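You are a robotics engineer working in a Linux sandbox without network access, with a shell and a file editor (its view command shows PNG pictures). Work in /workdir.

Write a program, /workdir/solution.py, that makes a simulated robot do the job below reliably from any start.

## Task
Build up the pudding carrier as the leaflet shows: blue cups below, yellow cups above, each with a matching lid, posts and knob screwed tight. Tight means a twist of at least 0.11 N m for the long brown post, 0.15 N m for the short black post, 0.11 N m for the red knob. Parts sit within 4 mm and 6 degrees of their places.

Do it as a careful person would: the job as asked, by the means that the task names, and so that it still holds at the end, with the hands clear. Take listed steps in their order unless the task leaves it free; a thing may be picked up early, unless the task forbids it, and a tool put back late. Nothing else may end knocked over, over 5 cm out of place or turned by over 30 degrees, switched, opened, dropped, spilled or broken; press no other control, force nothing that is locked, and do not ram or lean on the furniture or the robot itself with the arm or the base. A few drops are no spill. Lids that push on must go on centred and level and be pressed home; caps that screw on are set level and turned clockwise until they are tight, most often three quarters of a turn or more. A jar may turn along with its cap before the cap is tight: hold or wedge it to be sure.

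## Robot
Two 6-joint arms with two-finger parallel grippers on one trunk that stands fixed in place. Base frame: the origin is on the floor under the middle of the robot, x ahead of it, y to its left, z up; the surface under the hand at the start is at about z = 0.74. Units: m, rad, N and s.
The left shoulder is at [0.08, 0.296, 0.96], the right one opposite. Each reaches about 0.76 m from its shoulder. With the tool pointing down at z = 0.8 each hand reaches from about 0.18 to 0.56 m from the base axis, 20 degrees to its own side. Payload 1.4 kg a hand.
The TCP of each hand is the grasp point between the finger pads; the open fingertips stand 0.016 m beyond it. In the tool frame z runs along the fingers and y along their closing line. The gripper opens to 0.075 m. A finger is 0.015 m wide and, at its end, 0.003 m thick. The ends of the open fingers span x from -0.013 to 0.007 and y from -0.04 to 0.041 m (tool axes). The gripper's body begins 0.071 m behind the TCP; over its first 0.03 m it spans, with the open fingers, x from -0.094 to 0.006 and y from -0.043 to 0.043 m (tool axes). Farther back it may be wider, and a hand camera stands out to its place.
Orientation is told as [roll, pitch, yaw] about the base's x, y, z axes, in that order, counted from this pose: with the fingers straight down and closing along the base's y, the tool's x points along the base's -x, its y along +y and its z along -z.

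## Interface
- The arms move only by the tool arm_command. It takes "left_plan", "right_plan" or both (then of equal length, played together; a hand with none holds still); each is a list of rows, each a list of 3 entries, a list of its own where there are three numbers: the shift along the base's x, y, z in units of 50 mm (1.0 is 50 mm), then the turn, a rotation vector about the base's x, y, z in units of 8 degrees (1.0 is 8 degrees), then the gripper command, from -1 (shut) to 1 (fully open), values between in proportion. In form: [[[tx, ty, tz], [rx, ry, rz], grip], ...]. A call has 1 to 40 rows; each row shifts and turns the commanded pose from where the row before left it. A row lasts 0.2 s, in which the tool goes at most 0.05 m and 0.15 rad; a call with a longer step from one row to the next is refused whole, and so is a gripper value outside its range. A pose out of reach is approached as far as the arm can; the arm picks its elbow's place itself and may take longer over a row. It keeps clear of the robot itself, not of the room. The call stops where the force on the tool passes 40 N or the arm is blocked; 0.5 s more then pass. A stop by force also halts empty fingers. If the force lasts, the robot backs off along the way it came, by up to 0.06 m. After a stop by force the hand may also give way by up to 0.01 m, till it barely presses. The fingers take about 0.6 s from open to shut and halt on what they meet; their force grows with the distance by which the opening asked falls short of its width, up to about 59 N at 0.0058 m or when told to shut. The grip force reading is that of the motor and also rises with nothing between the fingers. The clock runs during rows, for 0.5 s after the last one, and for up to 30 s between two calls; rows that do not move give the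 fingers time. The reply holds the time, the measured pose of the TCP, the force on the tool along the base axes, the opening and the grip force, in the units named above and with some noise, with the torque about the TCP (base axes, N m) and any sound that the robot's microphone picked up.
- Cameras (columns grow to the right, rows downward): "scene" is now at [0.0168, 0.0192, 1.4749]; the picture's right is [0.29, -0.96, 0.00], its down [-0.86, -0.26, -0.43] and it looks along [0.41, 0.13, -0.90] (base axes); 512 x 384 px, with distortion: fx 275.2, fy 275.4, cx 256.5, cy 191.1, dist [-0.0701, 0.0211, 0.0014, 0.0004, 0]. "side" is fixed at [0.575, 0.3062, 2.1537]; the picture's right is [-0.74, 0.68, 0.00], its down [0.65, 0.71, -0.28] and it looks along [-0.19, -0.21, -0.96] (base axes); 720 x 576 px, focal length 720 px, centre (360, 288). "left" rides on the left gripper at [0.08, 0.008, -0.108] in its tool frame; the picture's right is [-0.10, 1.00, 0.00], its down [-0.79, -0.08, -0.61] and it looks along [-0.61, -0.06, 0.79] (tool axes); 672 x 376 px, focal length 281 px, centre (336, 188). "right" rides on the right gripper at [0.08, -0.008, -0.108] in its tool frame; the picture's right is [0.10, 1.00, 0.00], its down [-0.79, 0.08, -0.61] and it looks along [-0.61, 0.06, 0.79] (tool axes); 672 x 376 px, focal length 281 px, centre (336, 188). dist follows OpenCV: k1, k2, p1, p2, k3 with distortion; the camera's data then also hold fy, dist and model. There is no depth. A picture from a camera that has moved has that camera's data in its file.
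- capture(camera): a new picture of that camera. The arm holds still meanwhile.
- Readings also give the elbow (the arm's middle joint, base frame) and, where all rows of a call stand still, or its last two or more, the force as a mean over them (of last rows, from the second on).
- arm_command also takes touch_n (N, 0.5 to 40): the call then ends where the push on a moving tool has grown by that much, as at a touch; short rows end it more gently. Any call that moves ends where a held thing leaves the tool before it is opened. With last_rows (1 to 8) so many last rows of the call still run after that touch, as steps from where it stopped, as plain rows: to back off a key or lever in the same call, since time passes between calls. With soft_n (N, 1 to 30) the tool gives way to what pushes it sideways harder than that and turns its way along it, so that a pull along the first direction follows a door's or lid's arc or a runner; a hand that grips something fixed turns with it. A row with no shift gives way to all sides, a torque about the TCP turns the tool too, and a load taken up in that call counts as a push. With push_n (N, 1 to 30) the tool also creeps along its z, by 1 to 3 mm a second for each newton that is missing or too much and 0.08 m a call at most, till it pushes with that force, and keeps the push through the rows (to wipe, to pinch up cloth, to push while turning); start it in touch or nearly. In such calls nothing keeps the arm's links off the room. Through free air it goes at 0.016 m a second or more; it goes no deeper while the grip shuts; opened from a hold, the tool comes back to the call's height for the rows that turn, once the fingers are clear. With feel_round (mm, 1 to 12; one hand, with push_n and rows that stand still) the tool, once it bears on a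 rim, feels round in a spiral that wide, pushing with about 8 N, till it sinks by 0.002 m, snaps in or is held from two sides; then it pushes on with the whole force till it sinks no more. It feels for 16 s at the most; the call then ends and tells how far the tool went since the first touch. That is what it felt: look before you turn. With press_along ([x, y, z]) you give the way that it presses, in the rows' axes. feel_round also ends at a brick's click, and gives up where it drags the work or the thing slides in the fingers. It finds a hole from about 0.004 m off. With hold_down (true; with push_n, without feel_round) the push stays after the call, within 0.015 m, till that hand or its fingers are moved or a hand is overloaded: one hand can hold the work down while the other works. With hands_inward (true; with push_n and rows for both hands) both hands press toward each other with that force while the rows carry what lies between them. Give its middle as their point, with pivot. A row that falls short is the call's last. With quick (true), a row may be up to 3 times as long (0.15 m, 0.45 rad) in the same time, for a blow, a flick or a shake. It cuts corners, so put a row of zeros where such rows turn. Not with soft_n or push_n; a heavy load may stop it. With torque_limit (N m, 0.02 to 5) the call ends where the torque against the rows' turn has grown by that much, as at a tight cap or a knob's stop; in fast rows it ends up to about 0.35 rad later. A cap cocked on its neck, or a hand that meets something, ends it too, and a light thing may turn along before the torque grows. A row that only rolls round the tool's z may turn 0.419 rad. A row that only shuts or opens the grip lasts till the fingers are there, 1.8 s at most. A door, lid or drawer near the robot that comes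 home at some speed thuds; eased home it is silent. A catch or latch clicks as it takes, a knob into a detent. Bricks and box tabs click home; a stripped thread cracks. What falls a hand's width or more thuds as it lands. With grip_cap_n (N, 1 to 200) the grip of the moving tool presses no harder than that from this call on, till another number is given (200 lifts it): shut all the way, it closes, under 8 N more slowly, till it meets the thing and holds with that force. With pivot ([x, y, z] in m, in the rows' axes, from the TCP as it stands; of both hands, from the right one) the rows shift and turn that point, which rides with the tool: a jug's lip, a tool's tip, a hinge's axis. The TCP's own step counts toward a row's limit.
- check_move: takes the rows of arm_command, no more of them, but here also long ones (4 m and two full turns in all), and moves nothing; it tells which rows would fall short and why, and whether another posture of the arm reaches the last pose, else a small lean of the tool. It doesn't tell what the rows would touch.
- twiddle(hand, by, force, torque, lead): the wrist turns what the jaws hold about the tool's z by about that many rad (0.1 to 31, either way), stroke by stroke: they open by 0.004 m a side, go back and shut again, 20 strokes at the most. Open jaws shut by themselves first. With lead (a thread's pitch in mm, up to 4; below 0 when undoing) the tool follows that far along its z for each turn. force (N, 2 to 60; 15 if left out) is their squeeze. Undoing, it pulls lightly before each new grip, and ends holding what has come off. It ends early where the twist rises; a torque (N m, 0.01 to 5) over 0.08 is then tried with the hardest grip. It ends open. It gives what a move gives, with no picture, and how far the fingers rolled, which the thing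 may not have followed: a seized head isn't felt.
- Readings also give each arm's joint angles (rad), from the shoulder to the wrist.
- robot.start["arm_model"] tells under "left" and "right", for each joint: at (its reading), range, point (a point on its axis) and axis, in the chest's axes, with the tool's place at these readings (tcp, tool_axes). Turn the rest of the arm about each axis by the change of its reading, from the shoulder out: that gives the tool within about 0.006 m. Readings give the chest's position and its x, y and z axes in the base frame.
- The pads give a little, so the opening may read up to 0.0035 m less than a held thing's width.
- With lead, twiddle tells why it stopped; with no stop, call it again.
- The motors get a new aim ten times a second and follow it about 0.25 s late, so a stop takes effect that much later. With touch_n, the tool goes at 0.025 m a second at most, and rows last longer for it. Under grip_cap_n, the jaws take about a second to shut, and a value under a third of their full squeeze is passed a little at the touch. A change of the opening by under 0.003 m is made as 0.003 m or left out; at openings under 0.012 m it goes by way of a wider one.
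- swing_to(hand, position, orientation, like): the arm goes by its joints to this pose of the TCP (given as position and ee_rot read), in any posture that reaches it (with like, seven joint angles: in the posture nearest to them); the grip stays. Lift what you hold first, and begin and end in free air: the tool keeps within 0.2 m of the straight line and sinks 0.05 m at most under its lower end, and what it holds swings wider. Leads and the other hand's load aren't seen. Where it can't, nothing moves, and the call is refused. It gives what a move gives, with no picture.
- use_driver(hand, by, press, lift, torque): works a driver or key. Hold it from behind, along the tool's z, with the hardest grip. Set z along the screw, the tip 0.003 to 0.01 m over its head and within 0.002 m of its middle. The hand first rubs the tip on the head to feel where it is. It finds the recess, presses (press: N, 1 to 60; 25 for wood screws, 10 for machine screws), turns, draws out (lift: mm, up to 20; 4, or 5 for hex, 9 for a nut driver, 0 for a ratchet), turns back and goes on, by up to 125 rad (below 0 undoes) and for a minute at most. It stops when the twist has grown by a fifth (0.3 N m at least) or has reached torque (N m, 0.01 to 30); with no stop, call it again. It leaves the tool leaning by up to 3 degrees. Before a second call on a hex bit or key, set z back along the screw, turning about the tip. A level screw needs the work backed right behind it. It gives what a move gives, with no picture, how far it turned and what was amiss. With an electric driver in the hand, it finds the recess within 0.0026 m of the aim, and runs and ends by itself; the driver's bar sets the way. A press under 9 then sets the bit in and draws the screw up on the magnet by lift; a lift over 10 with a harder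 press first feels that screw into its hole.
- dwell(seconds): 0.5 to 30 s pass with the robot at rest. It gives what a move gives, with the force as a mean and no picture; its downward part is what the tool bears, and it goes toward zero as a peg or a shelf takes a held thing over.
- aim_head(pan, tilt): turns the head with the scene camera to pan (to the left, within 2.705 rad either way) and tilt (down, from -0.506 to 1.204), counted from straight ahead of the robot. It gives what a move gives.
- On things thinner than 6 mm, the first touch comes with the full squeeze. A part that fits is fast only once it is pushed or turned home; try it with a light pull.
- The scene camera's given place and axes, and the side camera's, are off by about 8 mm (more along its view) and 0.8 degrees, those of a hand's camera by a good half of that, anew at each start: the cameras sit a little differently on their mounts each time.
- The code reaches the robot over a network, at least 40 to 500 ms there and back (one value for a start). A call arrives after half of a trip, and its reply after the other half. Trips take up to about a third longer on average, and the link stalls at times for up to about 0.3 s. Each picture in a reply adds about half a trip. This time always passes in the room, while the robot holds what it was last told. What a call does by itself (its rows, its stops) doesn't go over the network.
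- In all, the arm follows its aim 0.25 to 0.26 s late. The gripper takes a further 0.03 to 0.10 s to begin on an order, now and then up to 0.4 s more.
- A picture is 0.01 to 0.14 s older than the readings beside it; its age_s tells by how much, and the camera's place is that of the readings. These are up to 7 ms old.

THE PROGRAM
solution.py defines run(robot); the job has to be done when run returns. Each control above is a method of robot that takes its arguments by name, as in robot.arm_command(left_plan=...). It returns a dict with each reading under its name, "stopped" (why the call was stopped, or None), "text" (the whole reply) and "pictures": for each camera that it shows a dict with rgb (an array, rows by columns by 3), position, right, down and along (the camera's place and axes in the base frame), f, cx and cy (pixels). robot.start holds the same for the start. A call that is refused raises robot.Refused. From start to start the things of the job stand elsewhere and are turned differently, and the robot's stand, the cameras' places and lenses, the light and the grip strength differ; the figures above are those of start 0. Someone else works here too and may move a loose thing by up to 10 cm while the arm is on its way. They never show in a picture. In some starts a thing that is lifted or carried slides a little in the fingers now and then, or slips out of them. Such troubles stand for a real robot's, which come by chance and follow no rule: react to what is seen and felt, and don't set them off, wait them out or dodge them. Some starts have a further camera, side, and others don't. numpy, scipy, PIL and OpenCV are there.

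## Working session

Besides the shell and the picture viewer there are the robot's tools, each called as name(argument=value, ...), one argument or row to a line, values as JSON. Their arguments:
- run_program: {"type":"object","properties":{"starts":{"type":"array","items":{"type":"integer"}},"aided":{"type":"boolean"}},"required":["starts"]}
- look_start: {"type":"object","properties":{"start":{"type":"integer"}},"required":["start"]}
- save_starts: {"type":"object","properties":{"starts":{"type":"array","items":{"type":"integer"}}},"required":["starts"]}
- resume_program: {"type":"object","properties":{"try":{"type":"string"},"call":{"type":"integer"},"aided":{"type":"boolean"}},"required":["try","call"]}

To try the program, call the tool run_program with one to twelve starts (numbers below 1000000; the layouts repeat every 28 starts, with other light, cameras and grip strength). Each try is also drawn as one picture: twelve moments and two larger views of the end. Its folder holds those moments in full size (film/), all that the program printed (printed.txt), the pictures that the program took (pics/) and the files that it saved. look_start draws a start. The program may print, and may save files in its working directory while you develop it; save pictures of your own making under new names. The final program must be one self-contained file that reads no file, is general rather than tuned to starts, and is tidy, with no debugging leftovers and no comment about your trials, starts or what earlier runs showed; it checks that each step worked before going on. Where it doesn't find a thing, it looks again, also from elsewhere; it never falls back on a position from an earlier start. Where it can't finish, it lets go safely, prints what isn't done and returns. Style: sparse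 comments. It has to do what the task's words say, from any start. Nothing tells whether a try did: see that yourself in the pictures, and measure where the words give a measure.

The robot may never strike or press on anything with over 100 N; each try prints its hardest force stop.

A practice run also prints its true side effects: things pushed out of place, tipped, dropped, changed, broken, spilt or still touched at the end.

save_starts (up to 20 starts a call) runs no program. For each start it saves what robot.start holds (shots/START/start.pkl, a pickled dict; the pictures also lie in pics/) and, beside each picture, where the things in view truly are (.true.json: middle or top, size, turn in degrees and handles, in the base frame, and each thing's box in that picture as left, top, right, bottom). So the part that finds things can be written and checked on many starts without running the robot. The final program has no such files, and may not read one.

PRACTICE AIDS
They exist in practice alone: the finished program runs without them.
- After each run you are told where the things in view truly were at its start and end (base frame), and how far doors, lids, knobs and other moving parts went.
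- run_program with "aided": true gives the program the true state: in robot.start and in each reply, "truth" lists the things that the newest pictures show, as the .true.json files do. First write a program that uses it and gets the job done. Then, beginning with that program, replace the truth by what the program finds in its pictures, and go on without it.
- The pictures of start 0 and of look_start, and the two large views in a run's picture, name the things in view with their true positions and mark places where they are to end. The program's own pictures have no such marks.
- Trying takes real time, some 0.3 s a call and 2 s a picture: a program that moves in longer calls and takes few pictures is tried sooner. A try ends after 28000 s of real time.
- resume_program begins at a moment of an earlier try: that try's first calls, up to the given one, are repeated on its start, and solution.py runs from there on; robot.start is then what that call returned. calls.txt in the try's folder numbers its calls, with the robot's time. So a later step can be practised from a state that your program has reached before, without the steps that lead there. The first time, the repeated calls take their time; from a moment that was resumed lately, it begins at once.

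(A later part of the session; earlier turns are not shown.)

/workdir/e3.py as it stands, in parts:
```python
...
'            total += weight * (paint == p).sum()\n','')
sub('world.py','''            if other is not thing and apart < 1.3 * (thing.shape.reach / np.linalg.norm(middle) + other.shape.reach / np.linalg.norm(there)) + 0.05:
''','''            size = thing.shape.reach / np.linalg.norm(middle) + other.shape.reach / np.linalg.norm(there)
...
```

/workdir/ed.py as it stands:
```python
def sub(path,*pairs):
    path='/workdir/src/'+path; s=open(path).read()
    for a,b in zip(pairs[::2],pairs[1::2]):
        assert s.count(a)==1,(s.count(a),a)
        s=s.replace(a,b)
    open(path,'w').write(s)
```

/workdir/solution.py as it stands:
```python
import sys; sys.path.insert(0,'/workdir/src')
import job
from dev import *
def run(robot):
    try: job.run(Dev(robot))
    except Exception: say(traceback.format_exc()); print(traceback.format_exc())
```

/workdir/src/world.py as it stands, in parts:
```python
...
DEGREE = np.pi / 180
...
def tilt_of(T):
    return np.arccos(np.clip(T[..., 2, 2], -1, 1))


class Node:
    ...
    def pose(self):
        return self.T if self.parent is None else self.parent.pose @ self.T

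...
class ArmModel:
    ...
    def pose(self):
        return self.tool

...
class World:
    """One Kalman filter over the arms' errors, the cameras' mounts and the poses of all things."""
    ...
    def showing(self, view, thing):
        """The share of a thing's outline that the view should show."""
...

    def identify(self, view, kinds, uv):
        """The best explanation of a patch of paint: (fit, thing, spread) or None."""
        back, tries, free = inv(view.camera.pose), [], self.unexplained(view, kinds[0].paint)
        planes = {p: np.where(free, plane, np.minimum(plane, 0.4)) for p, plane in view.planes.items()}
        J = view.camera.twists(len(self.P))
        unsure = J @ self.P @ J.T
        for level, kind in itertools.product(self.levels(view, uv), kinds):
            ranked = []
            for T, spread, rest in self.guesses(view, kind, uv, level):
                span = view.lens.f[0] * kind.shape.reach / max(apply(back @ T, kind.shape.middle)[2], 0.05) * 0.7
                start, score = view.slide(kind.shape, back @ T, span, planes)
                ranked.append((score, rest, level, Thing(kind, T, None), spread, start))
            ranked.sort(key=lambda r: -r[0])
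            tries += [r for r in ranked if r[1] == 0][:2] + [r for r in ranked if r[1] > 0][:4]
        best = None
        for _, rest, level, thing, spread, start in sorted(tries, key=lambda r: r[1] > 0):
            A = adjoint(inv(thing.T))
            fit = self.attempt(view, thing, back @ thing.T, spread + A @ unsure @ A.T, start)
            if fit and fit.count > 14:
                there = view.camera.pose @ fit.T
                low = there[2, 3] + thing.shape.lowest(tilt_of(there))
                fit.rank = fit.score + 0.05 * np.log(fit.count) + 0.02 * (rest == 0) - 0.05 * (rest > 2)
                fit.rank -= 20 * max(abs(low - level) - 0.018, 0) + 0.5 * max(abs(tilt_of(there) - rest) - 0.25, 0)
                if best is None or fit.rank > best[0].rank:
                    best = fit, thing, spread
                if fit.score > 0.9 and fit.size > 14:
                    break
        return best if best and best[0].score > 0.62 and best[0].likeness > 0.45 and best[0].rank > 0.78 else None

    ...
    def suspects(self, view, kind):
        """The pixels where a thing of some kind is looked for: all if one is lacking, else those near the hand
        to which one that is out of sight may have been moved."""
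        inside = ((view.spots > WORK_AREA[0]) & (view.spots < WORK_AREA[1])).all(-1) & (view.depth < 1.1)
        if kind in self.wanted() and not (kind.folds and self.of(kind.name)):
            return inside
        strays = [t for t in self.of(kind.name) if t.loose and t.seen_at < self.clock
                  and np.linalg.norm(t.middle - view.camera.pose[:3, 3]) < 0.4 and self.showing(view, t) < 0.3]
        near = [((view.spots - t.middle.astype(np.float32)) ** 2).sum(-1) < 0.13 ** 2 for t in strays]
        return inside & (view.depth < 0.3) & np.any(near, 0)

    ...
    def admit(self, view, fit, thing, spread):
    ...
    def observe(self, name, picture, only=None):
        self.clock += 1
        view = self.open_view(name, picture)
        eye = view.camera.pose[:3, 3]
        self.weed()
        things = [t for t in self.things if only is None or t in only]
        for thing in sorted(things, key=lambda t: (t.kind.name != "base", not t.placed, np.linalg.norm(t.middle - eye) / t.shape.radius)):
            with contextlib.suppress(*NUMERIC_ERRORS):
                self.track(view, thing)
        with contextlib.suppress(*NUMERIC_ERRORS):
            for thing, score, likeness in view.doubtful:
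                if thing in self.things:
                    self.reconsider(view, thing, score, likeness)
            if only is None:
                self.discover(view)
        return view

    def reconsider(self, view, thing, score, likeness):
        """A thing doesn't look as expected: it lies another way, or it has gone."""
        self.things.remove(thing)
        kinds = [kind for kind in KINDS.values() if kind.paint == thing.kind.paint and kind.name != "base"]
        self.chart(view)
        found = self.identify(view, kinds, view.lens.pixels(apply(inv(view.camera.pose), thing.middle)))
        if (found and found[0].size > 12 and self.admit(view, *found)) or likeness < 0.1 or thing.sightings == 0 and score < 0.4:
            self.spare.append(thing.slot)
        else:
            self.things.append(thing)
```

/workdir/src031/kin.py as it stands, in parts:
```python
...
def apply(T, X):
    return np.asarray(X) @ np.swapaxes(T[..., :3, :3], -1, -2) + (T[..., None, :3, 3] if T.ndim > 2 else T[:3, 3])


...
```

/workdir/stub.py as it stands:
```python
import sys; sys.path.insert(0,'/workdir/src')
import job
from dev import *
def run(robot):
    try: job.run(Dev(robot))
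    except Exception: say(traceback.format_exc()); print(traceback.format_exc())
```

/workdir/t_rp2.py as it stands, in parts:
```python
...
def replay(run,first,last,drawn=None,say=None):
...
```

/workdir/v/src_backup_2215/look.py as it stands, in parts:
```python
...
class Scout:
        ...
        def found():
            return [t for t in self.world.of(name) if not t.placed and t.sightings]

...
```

View /workdir/v/m.png

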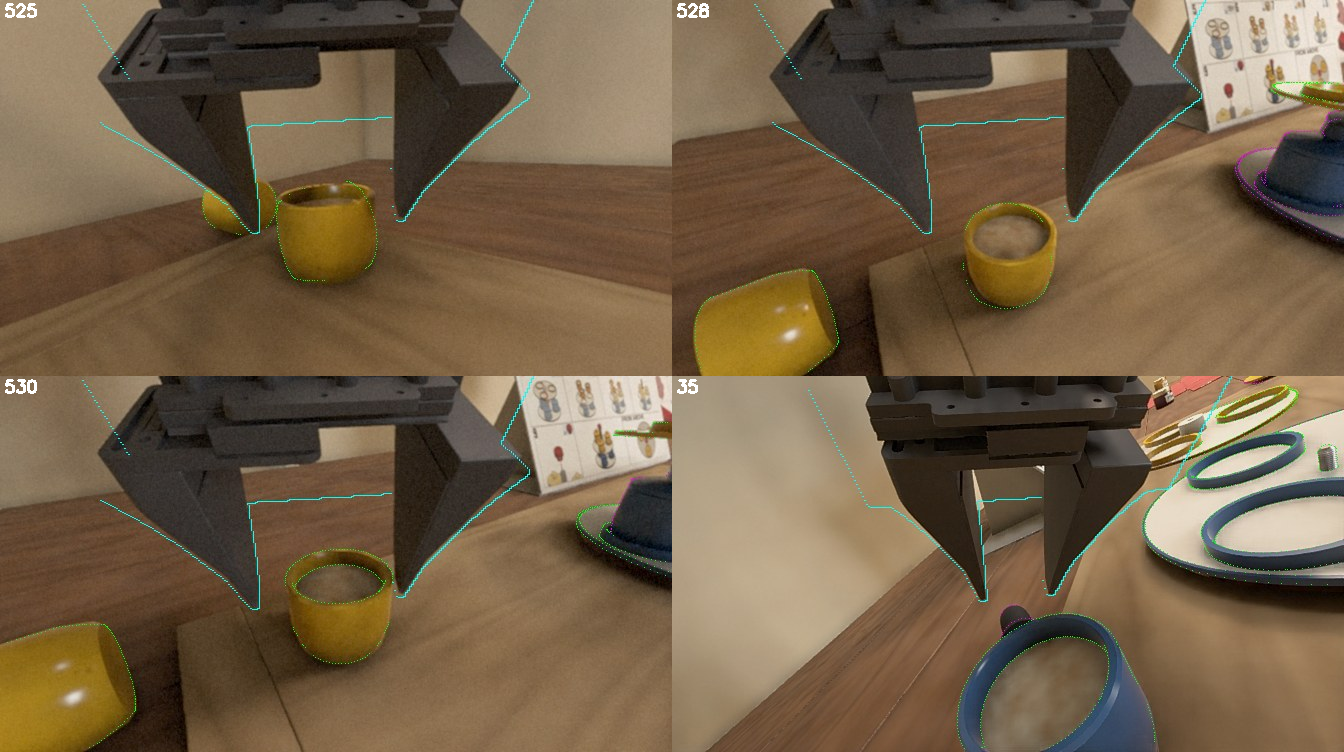

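```bash
cd /workdir && cat > e7.py <<'EOF'
from ed import sub
sub('world.py',
'''        if (found and found[0].size > 12 and self.admit(view, *found)) or likeness < 0.1 or thing.sightings == 0 and score < 0.4:
            self.spare.append(thing.slot)
''','''        better = found and found[0].size > 12 and found[0].score > score + 0.2 * (thing.sightings > 1)
        near = np.linalg.norm(thing.middle - view.camera.pose[:3, 3]) < 0.25
        if better and self.admit(view, *found) or likeness < 0.1 or score < (0.2 * near if thing.sightings else 0.4):
            self.spare.append(thing.slot)
''',
'''< 0.4 and self.showing(view, t) < 0.3]''','''< 0.4 and self.showing(view, t) <= 0.55]''')
EOF
python e7.py; cat > t.py <<'EOF'
from t_rp2 import *
import world, time
orc=world.World.reconsider; oid=world.World.identify
def idf(self,view,kinds,uv):
    b=oid(self,view,kinds,uv)
    if b: f=b[0]; print('  identify',b[1].kind.name,apply(view.camera.pose@f.T,b[1].shape.middle),'tilt %.0f score %.2f like %.2f n %.0f rank %.2f'%(tilt_of(view.camera.pose@f.T)/DEGREE,f.score,f.likeness,f.count,f.rank))
    return b
def rc(self,view,thing,score,likeness):
    print('  reconsider',thing.kind.name,thing.middle,'%.2f %.2f'%(score,likeness),thing.sightings); orc(self,view,thing,score,likeness); print('   kept' if thing in self.things else '   dropped')
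world.World.identify=idf; world.World.reconsider=rc
for a in sys.argv[1:]:
    r,s,f,l=a.split(':'); print('==',s); replay(r+'_start'+s,int(f),int(l),lambda n,W,v:print(n),say=True)
EOF
timeout 560 python t.py 031:284:520:530 031:307:367:375 031:281:359:366 2>&1 | tail -70 | cut -c1-170
```

```text
== 284
519 take yellow cup left [0.56  0.24  0.775] cost 0.24672469423182652 tilt 0.18886021705469686 tool 39.81226799974968 [ 0.504 -0.007  0.846]
523
  reconsider yellow cup [0.56  0.24  0.775] 0.53 0.30 26
  identify yellow cup [0.562 0.248 0.772] tilt 91 score 0.66 like 0.89 n 74 rank 0.88
   kept
525
Setback: the left arm has run into something
526 SETBACK the left arm has run into something
526 take yellow cup left [0.56  0.24  0.775] cost 0.24683407782623368 tilt 0.17288725503608104 tool 39.828006379759586 [ 0.504 -0.007  0.846]
Setback: the left arm has run into something
527 SETBACK the left arm has run into something
527 take yellow cup left [0.56  0.24  0.775] cost 0.24683407782623368 tilt 0.17288725503608104 tool 39.828006379759586 [ 0.504 -0.007  0.846]
  diverged at 528 capture arm_command
== 307
367 take yellow cup left [0.489 0.179 0.775] cost 0.15823250764847935 tilt 0.30037953629184144 tool 29.700260081133393 [ 0.46  -0.043  0.842]
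  reconsider yellow cup [0.489 0.179 0.775] 0.14 0.24 28
   dropped
  identify yellow cup [0.428 0.187 0.775] tilt 1 score 0.82 like 0.68 n 170 rank 1.10
371
371 take yellow cup left [0.428 0.187 0.775] cost 0.15834386947016355 tilt 0.2785975471809646 tool 29.72171635436439 [ 0.46  -0.043  0.842]
Setback: the left arm has run into something
372 SETBACK the left arm has run into something
372 take yellow cup left [0.428 0.187 0.775] cost 0.15893399625631446 tilt 0.2785975471809646 tool 29.72171635436439 [ 0.46  -0.042  0.842]
  diverged at 373 capture arm_command
== 281
359 take blue cup right [0.659 0.027 0.774] cost 7.773089696558737 tilt 0.15192512796039034 tool 60.13528032809299 [ 0.378 -0.055  0.754]
363
Setback: the right arm has run into something
364 SETBACK the right arm has run into something
364 take blue cup right [0.659 0.026 0.775] cost 7.807623394008561 tilt 0.21495445919804154 tool 57.565290431707254 [ 0.378 -0.055  0.754]
  diverged at 365 arm_command arm_command
```

```bash
cd /workdir && python build.py && python lint.py | grep -v shadows; head -12 solution.py; cp solution.py sol_032.py; rm -rf src032; cp -r src src032; cp stub.py solution.py
```

```text
2648 lines; longest 145
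UNDEFINED settle null_space 965
"""Builds up the pudding carrier.

Models of the parts are fitted to the cameras' pictures, and one filter keeps track of the parts and of where the arms
truly are. Each part is brought to its place, by new grips if need be, and checked there; posts and knob are turned in
strokes till they stand their torque. After any setback the job looks again and goes on from what it sees.
"""
import contextlib
import itertools

import cv2
import numpy as np
from scipy.sparse.csgraph import dijkstra
```

run_program(
  starts=[308,314,315,324,325,328,331,332,309,312,318,321],
  aided=true,
)

```text
start 308: the program ran to its end; ended at 1612 s after 814 calls; force stops 0; side effects: none; picture: runs/032_start308/film.png
truly, at the start (base frame, m): upper tier middle [0.457, -0.136, 0.764], turned -91.0 degrees; blue pudding cup middle [0.459, 0.25, 0.775], turned -90.0 degrees; blue cup lid middle [0.34, 0.452, 0.767], turned -143.0 degrees; blue pudding cup middle [0.359, 0.337, 0.775], turned -90.0 degrees; blue cup lid middle [0.529, 0.104, 0.763], turned 137.0 degrees; blue pudding cup middle [0.227, 0.008, 0.775], turned 8.0 degrees; blue cup lid middle [0.252, -0.07, 0.767], turned 91.0 degrees; yellow pudding cup middle [0.459, 0.337, 0.775], turned -90.0 degrees; yellow cup lid middle [0.249, 0.265, 0.767], turned -151.0 degrees; yellow pudding cup middle [0.475, 0.437, 0.775], turned 58.0 degrees; yellow cup lid middle [0.23, 0.449, 0.767], turned 139.0 degrees; yellow pudding cup middle [0.35, 0.259, 0.775], turned -56.0 degrees; yellow cup lid middle [0.28, -0.268, 0.767], turned 152.0 degrees; long brown post middle [0.236, 0.167, 0.767], turned 9.0 degrees; short black post middle [0.319, -0.168, 0.766], turned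 94.0 degrees; red knob middle [0.334, -0.027, 0.767], turned 175.0 degrees
truly, at the end (base frame, m): upper tier middle [0.379, 0.1, 0.849], turned -88.0 degrees; blue pudding cup middle [0.407, 0.146, 0.788], turned -75.0 degrees; blue cup lid middle [0.407, 0.144, 0.816], turned -162.0 degrees; blue pudding cup middle [0.324, 0.1, 0.788], turned 105.0 degrees; blue cup lid middle [0.323, 0.101, 0.816], turned -134.0 degrees; blue pudding cup middle [0.406, 0.054, 0.788], turned -26.0 degrees; blue cup lid middle [0.406, 0.053, 0.816], turned 57.0 degrees; yellow pudding cup middle [0.326, 0.098, 0.863], turned -123.0 degrees; yellow cup lid middle [0.406, 0.054, 0.891], turned -124.0 degrees; yellow pudding cup middle [0.405, 0.146, 0.863], turned -15.0 degrees; yellow cup lid middle [0.404, 0.146, 0.891], turned 176.0 degrees; yellow pudding cup middle [0.406, 0.054, 0.863], turned -179.0 degrees; yellow cup lid middle [0.325, 0.097, 0.891], turned 114.0 degrees; long brown post middle [0.379, 0.1, 0.819], turned -80.0 degrees; short black post middle [0.379, 0.1, 0.897], turned 121.0 degrees; red knob middle [0.379, 0.1, 0.936], turned 133.0 degrees
The pudding carrier is built.

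start 314: the program ran to its end; ended at 2035 s after 945 calls; force stops 0; side effects: none; picture: runs/032_start314/film.png
truly, at the start (base frame, m): upper tier middle [0.519, -0.185, 0.764], turned -90.0 degrees; blue pudding cup middle [0.347, 0.245, 0.775], turned 7.0 degrees; blue cup lid middle [0.474, 0.394, 0.767], turned 158.0 degrees; blue pudding cup middle [0.585, 0.332, 0.775], turned 155.0 degrees; blue cup lid middle [0.499, 0.278, 0.767], turned -95.0 degrees; blue pudding cup middle [0.328, -0.159, 0.775], turned -178.0 degrees; blue cup lid middle [0.372, -0.289, 0.767], turned 47.0 degrees; yellow pudding cup middle [0.659, 0.111, 0.767], turned 104.0 degrees; yellow cup lid middle [0.376, 0.324, 0.767], turned -14.0 degrees; yellow pudding cup middle [0.568, 0.426, 0.775], turned 114.0 degrees; yellow cup lid middle [0.351, 0.425, 0.767], turned 6.0 degrees; yellow pudding cup middle [0.459, 0.2, 0.775], turned -90.0 degrees; yellow cup lid middle [0.469, -0.325, 0.767], turned 162.0 degrees; long brown post middle [0.272, 0.179, 0.757], turned 132.0 degrees; short black post middle [0.598, -0.038, 0.766], turned -118.0 degrees; red knob middle [0.356, 0.121, 0.767], turned -82.0 degrees
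truly, at the end (base frame, m): upper tier middle [0.479, 0.05, 0.849], turned -90.0 degrees; blue pudding cup middle [0.507, 0.097, 0.788], turned 77.0 degrees; blue cup lid middle [0.507, 0.097, 0.816], turned -153.0 degrees; blue pudding cup middle [0.426, 0.052, 0.788], turned -171.0 degrees; blue cup lid middle [0.505, 0.003, 0.816], turned 155.0 degrees; blue pudding cup middle [0.505, 0.003, 0.788], turned 176.0 degrees; blue cup lid middle [0.426, 0.053, 0.816], turned 167.0 degrees; yellow pudding cup middle [0.506, 0.006, 0.863], turned 146.0 degrees; yellow cup lid middle [0.505, 0.096, 0.891], turned 21.0 degrees; yellow pudding cup middle [0.425, 0.049, 0.863], turned 94.0 degrees; yellow cup lid middle [0.424, 0.049, 0.891], turned 47.0 degrees; yellow pudding cup middle [0.505, 0.096, 0.863], turned -7.0 degrees; yellow cup lid middle [0.506, 0.007, 0.891], turned -74.0 degrees; long brown post middle [0.479, 0.05, 0.819], turned -118.0 degrees; short black post middle [0.479, 0.05, 0.897], turned 71.0 degrees; red knob middle [0.479, 0.05, 0.936], turned -48.0 degrees
Setback: the short post can't be gripped where it lies
Setback: the short post can't be gripped where it lies
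The pudding carrier is built.

start 315: the program ran to its end; ended at 1668 s after 866 calls; force stops 0; side effects: none; picture: runs/032_start315/film.png
truly, at the start (base frame, m): upper tier middle [0.525, -0.219, 0.764], turned 96.0 degrees; blue pudding cup middle [0.553, 0.184, 0.775], turned -2.0 degrees; blue cup lid middle [0.464, 0.414, 0.767], turned -127.0 degrees; blue pudding cup middle [0.461, 0.33, 0.775], turned -95.0 degrees; blue cup lid middle [0.307, 0.206, 0.767], turned 127.0 degrees; blue pudding cup middle [0.314, -0.075, 0.775], turned -136.0 degrees; blue cup lid middle [0.305, -0.184, 0.767], turned -144.0 degrees; yellow pudding cup middle [0.592, 0.285, 0.775], turned -114.0 degrees; yellow cup lid middle [0.335, 0.294, 0.767], turned 117.0 degrees; yellow pudding cup middle [0.586, 0.375, 0.775], turned -81.0 degrees; yellow cup lid middle [0.303, 0.383, 0.767], turned 10.0 degrees; yellow pudding cup middle [0.419, 0.219, 0.775], turned 91.0 degrees; yellow cup lid middle [0.354, -0.318, 0.767], turned -7.0 degrees; long brown post middle [0.332, 0.087, 0.767], turned 31.0 degrees; short black post middle [0.34, 0.005, 0.766], turned 95.0 degrees; red knob middle [0.604, 0.061, 0.767], turned -54.0 degrees
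truly, at the end (base frame, m): upper tier middle [0.478, 0.05, 0.849], turned 150.0 degrees; blue pudding cup middle [0.423, 0.049, 0.788], turned 133.0 degrees; blue cup lid middle [0.506, 0.005, 0.816], turned -96.0 degrees; blue pudding cup middle [0.505, 0.096, 0.788], turned -40.0 degrees; blue cup lid middle [0.422, 0.049, 0.816], turned 72.0 degrees; blue pudding cup middle [0.507, 0.004, 0.788], turned 153.0 degrees; yellow pudding cup middle [0.506, 0.095, 0.863], turned -154.0 degrees; yellow cup lid middle [0.505, 0.094, 0.891], turned 138.0 degrees; yellow pudding cup middle [0.425, 0.048, 0.863], turned -155.0 degrees; yellow cup lid middle [0.505, 0.002, 0.891], turned 42.0 degrees; yellow pudding cup middle [0.504, 0.003, 0.863], turned 2.0 degrees; yellow cup lid middle [0.424, 0.047, 0.891], turned 108.0 degrees; long brown post middle [0.479, 0.05, 0.819], turned -120.0 degrees; short black post middle [0.479, 0.05, 0.897], turned -115.0 degrees; red knob middle [0.479, 0.05, 0.936], turned -39.0 degrees
The pudding carrier is built.

start 324: the program ran to its end; ended at 1571 s after 825 calls; force stops 0; side effects: none; picture: runs/032_start324/film.png
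truly, at the start (base frame, m): upper tier middle [0.522, -0.319, 0.764], turned -145.0 degrees; blue pudding cup middle [0.657, 0.056, 0.767], turned -51.0 degrees; blue cup lid middle [0.398, 0.275, 0.767], turned 153.0 degrees; blue pudding cup middle [0.493, 0.105, 0.775], turned -19.0 degrees; blue cup lid middle [0.325, 0.072, 0.767], turned -105.0 degrees; blue pudding cup middle [0.359, -0.2, 0.775], turned -90.0 degrees; blue cup lid middle [0.335, -0.294, 0.767], turned 111.0 degrees; yellow pudding cup middle [0.637, 0.168, 0.768], turned 79.0 degrees; yellow cup lid middle [0.289, 0.232, 0.763], turned 151.0 degrees; yellow pudding cup middle [0.607, 0.347, 0.769], turned 55.0 degrees; yellow cup lid middle [0.313, 0.341, 0.762], turned 12.0 degrees; yellow pudding cup middle [0.489, 0.314, 0.775], turned 105.0 degrees; yellow cup lid middle [0.348, -0.423, 0.767], turned 110.0 degrees; long brown post middle [0.313, -0.028, 0.767], turned 37.0 degrees; short black post middle [0.612, -0.146, 0.764], turned 68.0 degrees; red knob middle [0.324, -0.135, 0.767], turned -73.0 degrees
truly, at the end (base frame, m): upper tier middle [0.479, -0.05, 0.849], turned 149.0 degrees; blue pudding cup middle [0.425, -0.052, 0.788], turned -33.0 degrees; blue cup lid middle [0.426, -0.052, 0.816], turned -157.0 degrees; blue pudding cup middle [0.505, -0.003, 0.788], turned -144.0 degrees; blue cup lid middle [0.506, -0.003, 0.816], turned 180.0 degrees; blue pudding cup middle [0.506, -0.095, 0.788], turned 150.0 degrees; blue cup lid middle [0.506, -0.095, 0.816], turned 45.0 degrees; yellow pudding cup middle [0.427, -0.05, 0.863], turned 35.0 degrees; yellow cup lid middle [0.427, -0.05, 0.891], turned 44.0 degrees; yellow pudding cup middle [0.506, -0.097, 0.863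], turned -43.0 degrees; yellow cup lid middle [0.504, -0.006, 0.891], turned -108.0 degrees; yellow pudding cup middle [0.505, -0.005, 0.863], turned 144.0 degrees; yellow cup lid middle [0.506, -0.096, 0.891], turned -121.0 degrees; long brown post middle [0.479, -0.05, 0.819], turned -142.0 degrees; short black post middle [0.479, -0.05, 0.897], turned -25.0 degrees; red knob middle [0.479, -0.05, 0.936], turned -152.0 degrees
The pudding carrier is built.

start 325: the program ran to its end; ended at 1501 s after 810 calls; force stops 0; side effects: none; picture: runs/032_start325/film.png
truly, at the start (base frame, m): upper tier middle [0.464, -0.205, 0.764], turned -76.0 degrees; blue pudding cup middle [0.587, 0.131, 0.769], turned -120.0 degrees; blue cup lid middle [0.58, 0.432, 0.762], turned 91.0 degrees; blue pudding cup middle [0.275, 0.397, 0.775], turned -30.0 degrees; blue cup lid middle [0.255, 0.203, 0.767], turned -161.0 degrees; blue pudding cup middle [0.27, -0.086, 0.775], turned 52.0 degrees; blue cup lid middle [0.266, -0.177, 0.767], turned -117.0 degrees; yellow pudding cup middle [0.477, 0.297, 0.775], turned 178.0 degrees; yellow cup lid middle [0.309, 0.287, 0.767], turned -90.0 degrees; yellow pudding cup middle [0.501, 0.474, 0.767], turned -180.0 degrees; yellow cup lid middle [0.354, 0.366, 0.767], turned 179.0 degrees; yellow pudding cup middle [0.389, 0.268, 0.775], turned -78.0 degrees; yellow cup lid middle [0.263, -0.281, 0.767], turned -12.0 degrees; long brown post middle [0.37, -0.069, 0.767], turned -178.0 degrees; short black post middle [0.288, 0.125, 0.766], turned -13.0 degrees; red knob middle [0.289, -0.01, 0.767], turned -90.0 degrees
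truly, at the end (base frame, m): upper tier middle [0.428, 0.05, 0.849], turned -88.0 degrees; blue pudding cup middle [0.376, 0.048, 0.788], turned -164.0 degrees; blue cup lid middle [0.376, 0.047, 0.816], turned 32.0 degrees; blue pudding cup middle [0.456, 0.098, 0.788], turned -15.0 degrees; blue cup lid middle [0.457, 0.002, 0.816], turned -101.0 degrees; blue pudding cup middle [0.457, 0.002, 0.788], turned 62.0 degrees; blue cup lid middle [0.457, 0.097, 0.816], turned -23.0 degrees; yellow pudding cup middle [0.457, 0.004, 0.863], turned 160.0 degrees; yellow cup lid middle [0.458, 0.003, 0.891], turned -33.0 degrees; yellow pudding cup middle [0.374, 0.049, 0.863], turned 146.0 degrees; yellow cup lid middle [0.454, 0.096, 0.891], turned -130.0 degrees; yellow pudding cup middle [0.454, 0.096, 0.863], turned -151.0 degrees; yellow cup lid middle [0.374, 0.048, 0.891], turned -56.0 degrees; long brown post middle [0.429, 0.05, 0.819], turned -154.0 degrees; short black post middle [0.429, 0.05, 0.897], turned -174.0 degrees; red knob middle [0.429, 0.05, 0.936], turned -66.0 degrees
The pudding carrier is built.

start 328: the program ran to its end; ended at 1557 s after 830 calls; force stops 0; side effects: none; picture: runs/032_start328/film.png
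truly, at the start (base frame, m): upper tier middle [0.523, -0.373, 0.764], turned -20.0 degrees; blue pudding cup middle [0.609, 0.049, 0.775], turned 154.0 degrees; blue cup lid middle [0.387, 0.145, 0.767], turned -89.0 degrees; blue pudding cup middle [0.502, 0.051, 0.775], turned 175.0 degrees; blue cup lid middle [0.43, 0.034, 0.767], turned -85.0 degrees; blue pudding cup middle [0.327, -0.233, 0.775], turned -50.0 degrees; blue cup lid middle [0.359, -0.337, 0.767], turned -90.0 degrees; yellow pudding cup middle [0.546, 0.155, 0.775], turned 17.0 degrees; yellow cup lid middle [0.301, 0.143, 0.767], turned 176.0 degrees; yellow pudding cup middle [0.605, 0.298, 0.769], turned 51.0 degrees; yellow cup lid middle [0.417, 0.247, 0.767], turned -38.0 degrees; yellow pudding cup middle [0.332, -0.09, 0.775], turned 68.0 degrees; yellow cup lid middle [0.332, -0.461, 0.767], turned 156.0 degrees; long brown post middle [0.341, -0.002, 0.767], turned 63.0 degrees; short black post middle [0.283, -0.347, 0.758], turned 132.0 degrees; red knob middle [0.5, -0.222, 0.767], turned 12.0 degrees
truly, at the end (base frame, m): upper tier middle [0.479, -0.101, 0.849], turned -88.0 degrees; blue pudding cup middle [0.425, -0.102, 0.788], turned 161.0 degrees; blue cup lid middle [0.426, -0.103, 0.816], turned -33.0 degrees; blue pudding cup middle [0.505, -0.054, 0.788], turned 56.0 degrees; blue cup lid middle [0.507, -0.147, 0.816], turned 81.0 degrees; blue pudding cup middle [0.507, -0.147, 0.788], turned -69.0 degrees; blue cup lid middle [0.506, -0.054, 0.816], turned -44.0 degrees; yellow pudding cup middle [0.504, -0.054, 0.863], turned -56.0 degrees; yellow cup lid middle [0.508, -0.146, 0.891], turned 153.0 degrees; yellow pudding cup middle [0.426, -0.104, 0.863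], turned -52.0 degrees; yellow cup lid middle [0.427, -0.105, 0.891], turned 5.0 degrees; yellow pudding cup middle [0.507, -0.146, 0.863], turned -66.0 degrees; yellow cup lid middle [0.503, -0.053, 0.891], turned 129.0 degrees; long brown post middle [0.479, -0.101, 0.819], turned -137.0 degrees; short black post middle [0.479, -0.101, 0.897], turned -113.0 degrees; red knob middle [0.479, -0.101, 0.936], turned -36.0 degrees
The pudding carrier is built.

start 331: the program ran to its end; ended at 1677 s after 888 calls; force stops 0; side effects: none; picture: runs/032_start331/film.png
truly, at the start (base frame, m): upper tier middle [0.461, -0.246, 0.764], turned 83.0 degrees; blue pudding cup middle [0.553, 0.139, 0.775], turned 178.0 degrees; blue cup lid middle [0.384, 0.37, 0.767], turned -70.0 degrees; blue pudding cup middle [0.443, 0.246, 0.775], turned 3.0 degrees; blue cup lid middle [0.256, 0.085, 0.767], turned -153.0 degrees; blue pudding cup middle [0.31, -0.16, 0.775], turned -162.0 degrees; blue cup lid middle [0.309, -0.237, 0.767], turned -90.0 degrees; yellow pudding cup middle [0.563, 0.229, 0.775], turned 111.0 degrees; yellow cup lid middle [0.309, 0.237, 0.767], turned -90.0 degrees; yellow pudding cup middle [0.514, 0.34, 0.775], turned 26.0 degrees; yellow cup lid middle [0.283, 0.359, 0.767], turned 109.0 degrees; yellow pudding cup middle [0.408, 0.135, 0.775], turned 83.0 degrees; yellow cup lid middle [0.296, -0.319, 0.767], turned 22.0 degrees; long brown post middle [0.214, 0.187, 0.753], turned 176.0 degrees; short black post middle [0.552, 0.067, 0.765], turned 73.0 degrees; red knob middle [0.303, -0.462, 0.756], turned 32.0 degrees
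truly, at the end (base frame, m): upper tier middle [0.429, 0.001, 0.849], turned 32.0 degrees; blue pudding cup middle [0.375, 0.001, 0.788], turned -49.0 degrees; blue cup lid middle [0.457, -0.047, 0.816], turned -30.0 degrees; blue pudding cup middle [0.456, -0.046, 0.788], turned 64.0 degrees; blue cup lid middle [0.374, 0.0, 0.816], turned 146.0 degrees; blue pudding cup middle [0.456, 0.045, 0.788], turned 141.0 degrees; blue cup lid middle [0.456, 0.045, 0.816], turned 0.0 degrees; yellow pudding cup middle [0.376, -0.003, 0.863], turned 83.0 degrees; yellow cup lid middle [0.454, 0.045, 0.891], turned -78.0 degrees; yellow pudding cup middle [0.456, -0.045, 0.863], turned -42.0 degrees; yellow cup lid middle [0.375, -0.004, 0.891], turned 36.0 degrees; yellow pudding cup middle [0.454, 0.047, 0.863], turned -47.0 degrees; yellow cup lid middle [0.457, -0.045, 0.891], turned 113.0 degrees; long brown post middle [0.429, 0.001, 0.819], turned 29.0 degrees; short black post middle [0.429, 0.001, 0.897], turned -30.0 degrees; red knob middle [0.429, 0.0, 0.936], turned -163.0 degrees
Setback: the left arm stopped: stopped in row 3 (left hand): the held thing left the tool; the commanded pose is now the measured one
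Setback: the yellow cup has slipped from the fingers
The pudding carrier is built.

start 332: the program ran to its end; ended at 2015 s after 914 calls; force stops 0; side effects: none; picture: runs/032_start332/film.png
truly, at the start (base frame, m): upper tier middle [0.519, -0.185, 0.764], turned -90.0 degrees; blue pudding cup middle [0.635, 0.108, 0.769], turned -122.0 degrees; blue cup lid middle [0.437, 0.442, 0.762], turned -12.0 degrees; blue pudding cup middle [0.478, 0.272, 0.775], turned -85.0 degrees; blue cup lid middle [0.322, 0.178, 0.767], turned 99.0 degrees; blue pudding cup middle [0.32, -0.085, 0.775], turned -125.0 degrees; blue cup lid middle [0.37, -0.196, 0.767], turned 117.0 degrees; yellow pudding cup middle [0.59, 0.318, 0.775], turned 93.0 degrees; yellow cup lid middle [0.397, 0.291, 0.767], turned -128.0 degrees; yellow pudding cup middle [0.599, 0.447, 0.769], turned -75.0 degrees; yellow cup lid middle [0.326, 0.379, 0.767], turned -24.0 degrees; yellow pudding cup middle [0.594, 0.204, 0.775], turned -25.0 degrees; yellow cup lid middle [0.336, -0.314, 0.767], turned 56.0 degrees; long brown post middle [0.393, 0.189, 0.767], turned -162.0 degrees; short black post middle [0.358, 0.088, 0.766], turned 35.0 degrees; red knob middle [0.339, -0.01, 0.767], turned -90.0 degrees
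truly, at the end (base frame, m): upper tier middle [0.478, 0.051, 0.849], turned -80.0 degrees; blue pudding cup middle [0.425, 0.049, 0.788], turned -164.0 degrees; blue cup lid middle [0.424, 0.049, 0.816], turned -143.0 degrees; blue pudding cup middle [0.507, 0.097, 0.788], turned 24.0 degrees; blue cup lid middle [0.507, 0.005, 0.816], turned 56.0 degrees; blue pudding cup middle [0.506, 0.004, 0.788], turned -149.0 degrees; blue cup lid middle [0.506, 0.097, 0.816], turned 151.0 degrees; yellow pudding cup middle [0.497, 0.1, 0.863], turned 143.0 degrees; yellow cup lid middle [0.513, 0.011, 0.891], turned -118.0 degrees; yellow pudding cup middle [0.513, 0.011, 0.863], turned -148.0 degrees; yellow cup lid middle [0.497, 0.099, 0.891], turned -34.0 degrees; yellow pudding cup middle [0.427, 0.041, 0.863], turned -58.0 degrees; yellow cup lid middle [0.426, 0.041, 0.891], turned -173.0 degrees; long brown post middle [0.479, 0.05, 0.819], turned -156.0 degrees; short black post middle [0.479, 0.05, 0.897], turned 134.0 degrees; red knob middle [0.479, 0.05, 0.936], turned -153.0 degrees
Not done: the tier is not in its place

start 309: the program ran to its end; ended at 1649 s after 983 calls; force stops 0; side effects: none; picture: runs/032_start309/film.png
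truly, at the start (base frame, m): upper tier middle [0.576, -0.191, 0.764], turned 158.0 degrees; blue pudding cup middle [0.667, 0.029, 0.775], turned 176.0 degrees; blue cup lid middle [0.53, 0.404, 0.767], turned -47.0 degrees; blue pudding cup middle [0.494, 0.298, 0.775], turned 155.0 degrees; blue cup lid middle [0.409, 0.2, 0.767], turned -90.0 degrees; blue pudding cup middle [0.354, 0.022, 0.775], turned 38.0 degrees; blue cup lid middle [0.409, -0.187, 0.767], turned -90.0 degrees; yellow pudding cup middle [0.633, 0.338, 0.775], turned 178.0 degrees; yellow cup lid middle [0.409, 0.287, 0.767], turned -90.0 degrees; yellow pudding cup middle [0.664, 0.447, 0.769], turned 158.0 degrees; yellow cup lid middle [0.594, 0.212, 0.767], turned -81.0 degrees; yellow pudding cup middle [0.687, 0.236, 0.769], turned 135.0 degrees; yellow cup lid middle [0.355, -0.277, 0.767], turned -68.0 degrees; long brown post middle [0.686, 0.122, 0.753], turned 0.0 degrees; short black post middle [0.352, 0.11, 0.766], turned -13.0 degrees; red knob middle [0.426, -0.248, 0.767], turned 87.0 degrees
truly, at the end (base frame, m): upper tier middle [0.529, 0.05, 0.849], turned 148.0 degrees; blue pudding cup middle [0.475, 0.05, 0.788], turned 170.0 degrees; blue cup lid middle [0.558, 0.003, 0.816], turned -119.0 degrees; blue pudding cup middle [0.555, 0.095, 0.788], turned 153.0 degrees; blue cup lid middle [0.475, 0.049, 0.816], turned -13.0 degrees; blue pudding cup middle [0.557, 0.003, 0.788], turned -10.0 degrees; blue cup lid middle [0.556, 0.094, 0.816], turned -82.0 degrees; yellow pudding cup middle [0.555, 0.095, 0.863], turned 156.0 degrees; yellow cup lid middle [0.556, 0.095, 0.891], turned -108.0 degrees; yellow pudding cup middle [0.553, 0.004, 0.863], turned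 98.0 degrees; yellow cup lid middle [0.475, 0.052, 0.891], turned -99.0 degrees; yellow pudding cup middle [0.475, 0.052, 0.863], turned 107.0 degrees; yellow cup lid middle [0.553, 0.005, 0.891], turned -126.0 degrees; long brown post middle [0.529, 0.05, 0.819], turned -163.0 degrees; short black post middle [0.529, 0.05, 0.897], turned 100.0 degrees; red knob middle [0.529, 0.05, 0.936], turned 160.0 degrees
Setback: the right arm stopped: right hand out of reach, approached as far as the arm can
Setback: the right arm stopped: right hand out of reach, approached as far as the arm can
Setback: the left arm stopped: left hand out of reach, approached as far as the arm can
Setback: the left arm has run into something
The pudding carrier is built.

start 312: the program ran to its end; ended at 1623 s after 884 calls; force stops 0; side effects: none; picture: runs/032_start312/film.png
truly, at the start (base frame, m): upper tier middle [0.519, -0.285, 0.764], turned -90.0 degrees; blue pudding cup middle [0.603, 0.152, 0.775], turned -120.0 degrees; blue cup lid middle [0.479, 0.342, 0.762], turned 174.0 degrees; blue pudding cup middle [0.437, 0.195, 0.775], turned -166.0 degrees; blue cup lid middle [0.287, 0.135, 0.762], turned 6.0 degrees; blue pudding cup middle [0.311, -0.178, 0.775], turned -169.0 degrees; blue cup lid middle [0.289, -0.257, 0.763], turned 81.0 degrees; yellow pudding cup middle [0.56, 0.244, 0.775], turned -166.0 degrees; yellow cup lid middle [0.325, 0.005, 0.767], turned -121.0 degrees; yellow pudding cup middle [0.582, 0.374, 0.767], turned 6.0 degrees; yellow cup lid middle [0.359, 0.274, 0.767], turned -90.0 degrees; yellow pudding cup middle [0.449, 0.106, 0.775], turned -125.0 degrees; yellow cup lid middle [0.3, -0.348, 0.767], turned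 94.0 degrees; long brown post middle [0.645, -0.062, 0.757], turned 169.0 degrees; short black post middle [0.281, 0.189, 0.758], turned -130.0 degrees; red knob middle [0.339, -0.11, 0.767], turned -90.0 degrees
truly, at the end (base frame, m): upper tier middle [0.479, -0.051, 0.849], turned -91.0 degrees; blue pudding cup middle [0.427, -0.051, 0.788], turned -151.0 degrees; blue cup lid middle [0.506, -0.006, 0.816], turned 46.0 degrees; blue pudding cup middle [0.508, -0.096, 0.788], turned -152.0 degrees; blue cup lid middle [0.509, -0.096, 0.816], turned -123.0 degrees; blue pudding cup middle [0.506, -0.004, 0.788], turned 150.0 degrees; blue cup lid middle [0.428, -0.053, 0.816], turned 168.0 degrees; yellow pudding cup middle [0.504, -0.098, 0.863], turned 108.0 degrees; yellow cup lid middle [0.503, -0.098, 0.891], turned -58.0 degrees; yellow pudding cup middle [0.426, -0.05, 0.863], turned -154.0 degrees; yellow cup lid middle [0.426, -0.051, 0.891], turned -41.0 degrees; yellow pudding cup middle [0.507, -0.004, 0.863], turned -97.0 degrees; yellow cup lid middle [0.507, -0.004, 0.891], turned 66.0 degrees; long brown post middle [0.479, -0.05, 0.819], turned 38.0 degrees; short black post middle [0.479, -0.05, 0.897], turned 36.0 degrees; red knob middle [0.479, -0.05, 0.936], turned -168.0 degrees
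The pudding carrier is built.

start 318: the program ran to its end; ended at 1754 s after 907 calls; force stops 0; side effects: none; picture: runs/032_start318/film.png
truly, at the start (base frame, m): upper tier middle [0.421, -0.29, 0.764], turned -179.0 degrees; blue pudding cup middle [0.492, 0.151, 0.775], turned 103.0 degrees; blue cup lid middle [0.413, 0.353, 0.767], turned -93.0 degrees; blue pudding cup middle [0.316, 0.339, 0.775], turned -40.0 degrees; blue cup lid middle [0.363, 0.228, 0.767], turned -98.0 degrees; blue pudding cup middle [0.284, -0.14, 0.775], turned 50.0 degrees; blue cup lid middle [0.259, -0.237, 0.767], turned -90.0 degrees; yellow pudding cup middle [0.254, 0.137, 0.775], turned -106.0 degrees; yellow cup lid middle [0.204, 0.023, 0.767], turned -139.0 degrees; yellow pudding cup middle [0.507, 0.368, 0.775], turned -116.0 degrees; yellow cup lid middle [0.188, 0.332, 0.762], turned 83.0 degrees; yellow pudding cup middle [0.359, 0.15, 0.775], turned -90.0 degrees; yellow cup lid middle [0.242, -0.365, 0.767], turned 173.0 degrees; long brown post middle [0.401, -0.127, 0.767], turned 22.0 degrees; short black post middle [0.214, -0.052, 0.766], turned 151.0 degrees; red knob middle [0.177, -0.152, 0.756], turned 113.0 degrees
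truly, at the end (base frame, m): upper tier middle [0.379, 0.001, 0.849], turned 151.0 degrees; blue pudding cup middle [0.405, 0.048, 0.788], turned 118.0 degrees; blue cup lid middle [0.324, 0.002, 0.816], turned -157.0 degrees; blue pudding cup middle [0.406, -0.047, 0.788], turned 170.0 degrees; blue cup lid middle [0.405, 0.046, 0.816], turned -133.0 degrees; blue pudding cup middle [0.325, 0.001, 0.788], turned 95.0 degrees; blue cup lid middle [0.405, -0.046, 0.816], turned -55.0 degrees; yellow pudding cup middle [0.407, -0.043, 0.863], turned -105.0 degrees; yellow cup lid middle [0.405, 0.049, 0.891], turned 27.0 degrees; yellow pudding cup middle [0.326, 0.0, 0.863], turned -165.0 degrees; yellow cup lid middle [0.325, 0.001, 0.891], turned -90.0 degrees; yellow pudding cup middle [0.404, 0.048, 0.863], turned 161.0 degrees; yellow cup lid middle [0.408, -0.043, 0.891], turned 135.0 degrees; long brown post middle [0.379, 0.001, 0.819], turned 151.0 degrees; short black post middle [0.379, 0.001, 0.897], turned -171.0 degrees; red knob middle [0.379, 0.001, 0.936], turned -2.0 degrees
Setback: the left arm stopped: left hand out of reach, approached as far as the arm can
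The pudding carrier is built.

start 321: the program ran to its end; ended at 1036 s after 536 calls; force stops 0; side effects: none; picture: runs/032_start321/film.png
truly, at the start (base frame, m): upper tier middle [0.575, -0.352, 0.764], turned -167.0 degrees; blue pudding cup middle [0.609, 0.1, 0.775], turned -90.0 degrees; blue cup lid middle [0.505, 0.283, 0.767], turned -60.0 degrees; blue pudding cup middle [0.529, 0.203, 0.775], turned -91.0 degrees; blue cup lid middle [0.36, -0.039, 0.767], turned 103.0 degrees; blue pudding cup middle [0.42, -0.182, 0.775], turned 1.0 degrees; blue cup lid middle [0.393, -0.258, 0.767], turned 13.0 degrees; yellow pudding cup middle [0.646, 0.187, 0.775], turned 34.0 degrees; yellow cup lid middle [0.359, 0.22, 0.767], turned -164.0 degrees; yellow pudding cup middle [0.632, 0.318, 0.775], turned 160.0 degrees; yellow cup lid middle [0.393, 0.31, 0.767], turned 161.0 degrees; yellow pudding cup middle [0.509, 0.1, 0.775], turned -90.0 degrees; yellow cup lid middle [0.355, -0.387, 0.767], turned -70.0 degrees; long brown post middle [0.668, 0.067, 0.767], turned 22.0 degrees; short black post middle [0.615, -0.213, 0.766], turned 38.0 degrees; red knob middle [0.495, -0.201, 0.767], turned -86.0 degrees
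truly, at the end (base frame, m): upper tier middle [0.575, -0.352, 0.764], turned -167.0 degrees; blue pudding cup middle [0.409, 0.028, 0.775], turned -110.0 degrees; blue cup lid middle [0.505, 0.283, 0.767], turned -60.0 degrees; blue pudding cup middle [0.529, 0.203, 0.775], turned -91.0 degrees; blue cup lid middle [0.36, -0.039, 0.767], turned 103.0 degrees; blue pudding cup middle [0.42, -0.182, 0.775], turned 1.0 degrees; blue cup lid middle [0.393, -0.258, 0.767], turned 13.0 degrees; yellow pudding cup middle [0.646, 0.187, 0.775], turned 34.0 degrees; yellow cup lid middle [0.359, 0.22, 0.767], turned -164.0 degrees; yellow pudding cup middle [0.632, 0.318, 0.775], turned 160.0 degrees; yellow cup lid middle [0.393, 0.31, 0.767], turned 161.0 degrees; yellow pudding cup middle [0.509, 0.1, 0.775], turned -90.0 degrees; yellow cup lid middle [0.355, -0.387, 0.767], turned -70.0 degrees; long brown post middle [0.666, 0.072, 0.767], turned 75.0 degrees; short black post middle [0.389, 0.109, 0.766], turned 131.0 degrees; red knob middle [0.495, -0.201, 0.767], turned -86.0 degrees
Setback: the long post has gone from its place
Setback: the long post has gone from its place
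Setback: the long post can't be gripped where it lies
Setback: the long post has gone from its place
Setback: no long post is to be seen
Setback: the long post has gone from its place
Setback: the long post has gone from its place
Setback: no long post is to be seen
Not done: the long post is not in its place; the blue cup is not in its place; the blue cup is not in its place; the blue cup is not in its place; the blue lid is not in its place; the blue lid is not in its place; the blue lid is not in its place; the tier is not in its place; the yellow cup is not in its place; the yellow cup is not in its place; the yellow cup is not in its place; the yellow lid is not in its place; the yellow lid is not in its place; the yellow lid is not in its place; the short post is not in its place; the knob is not in its place
```

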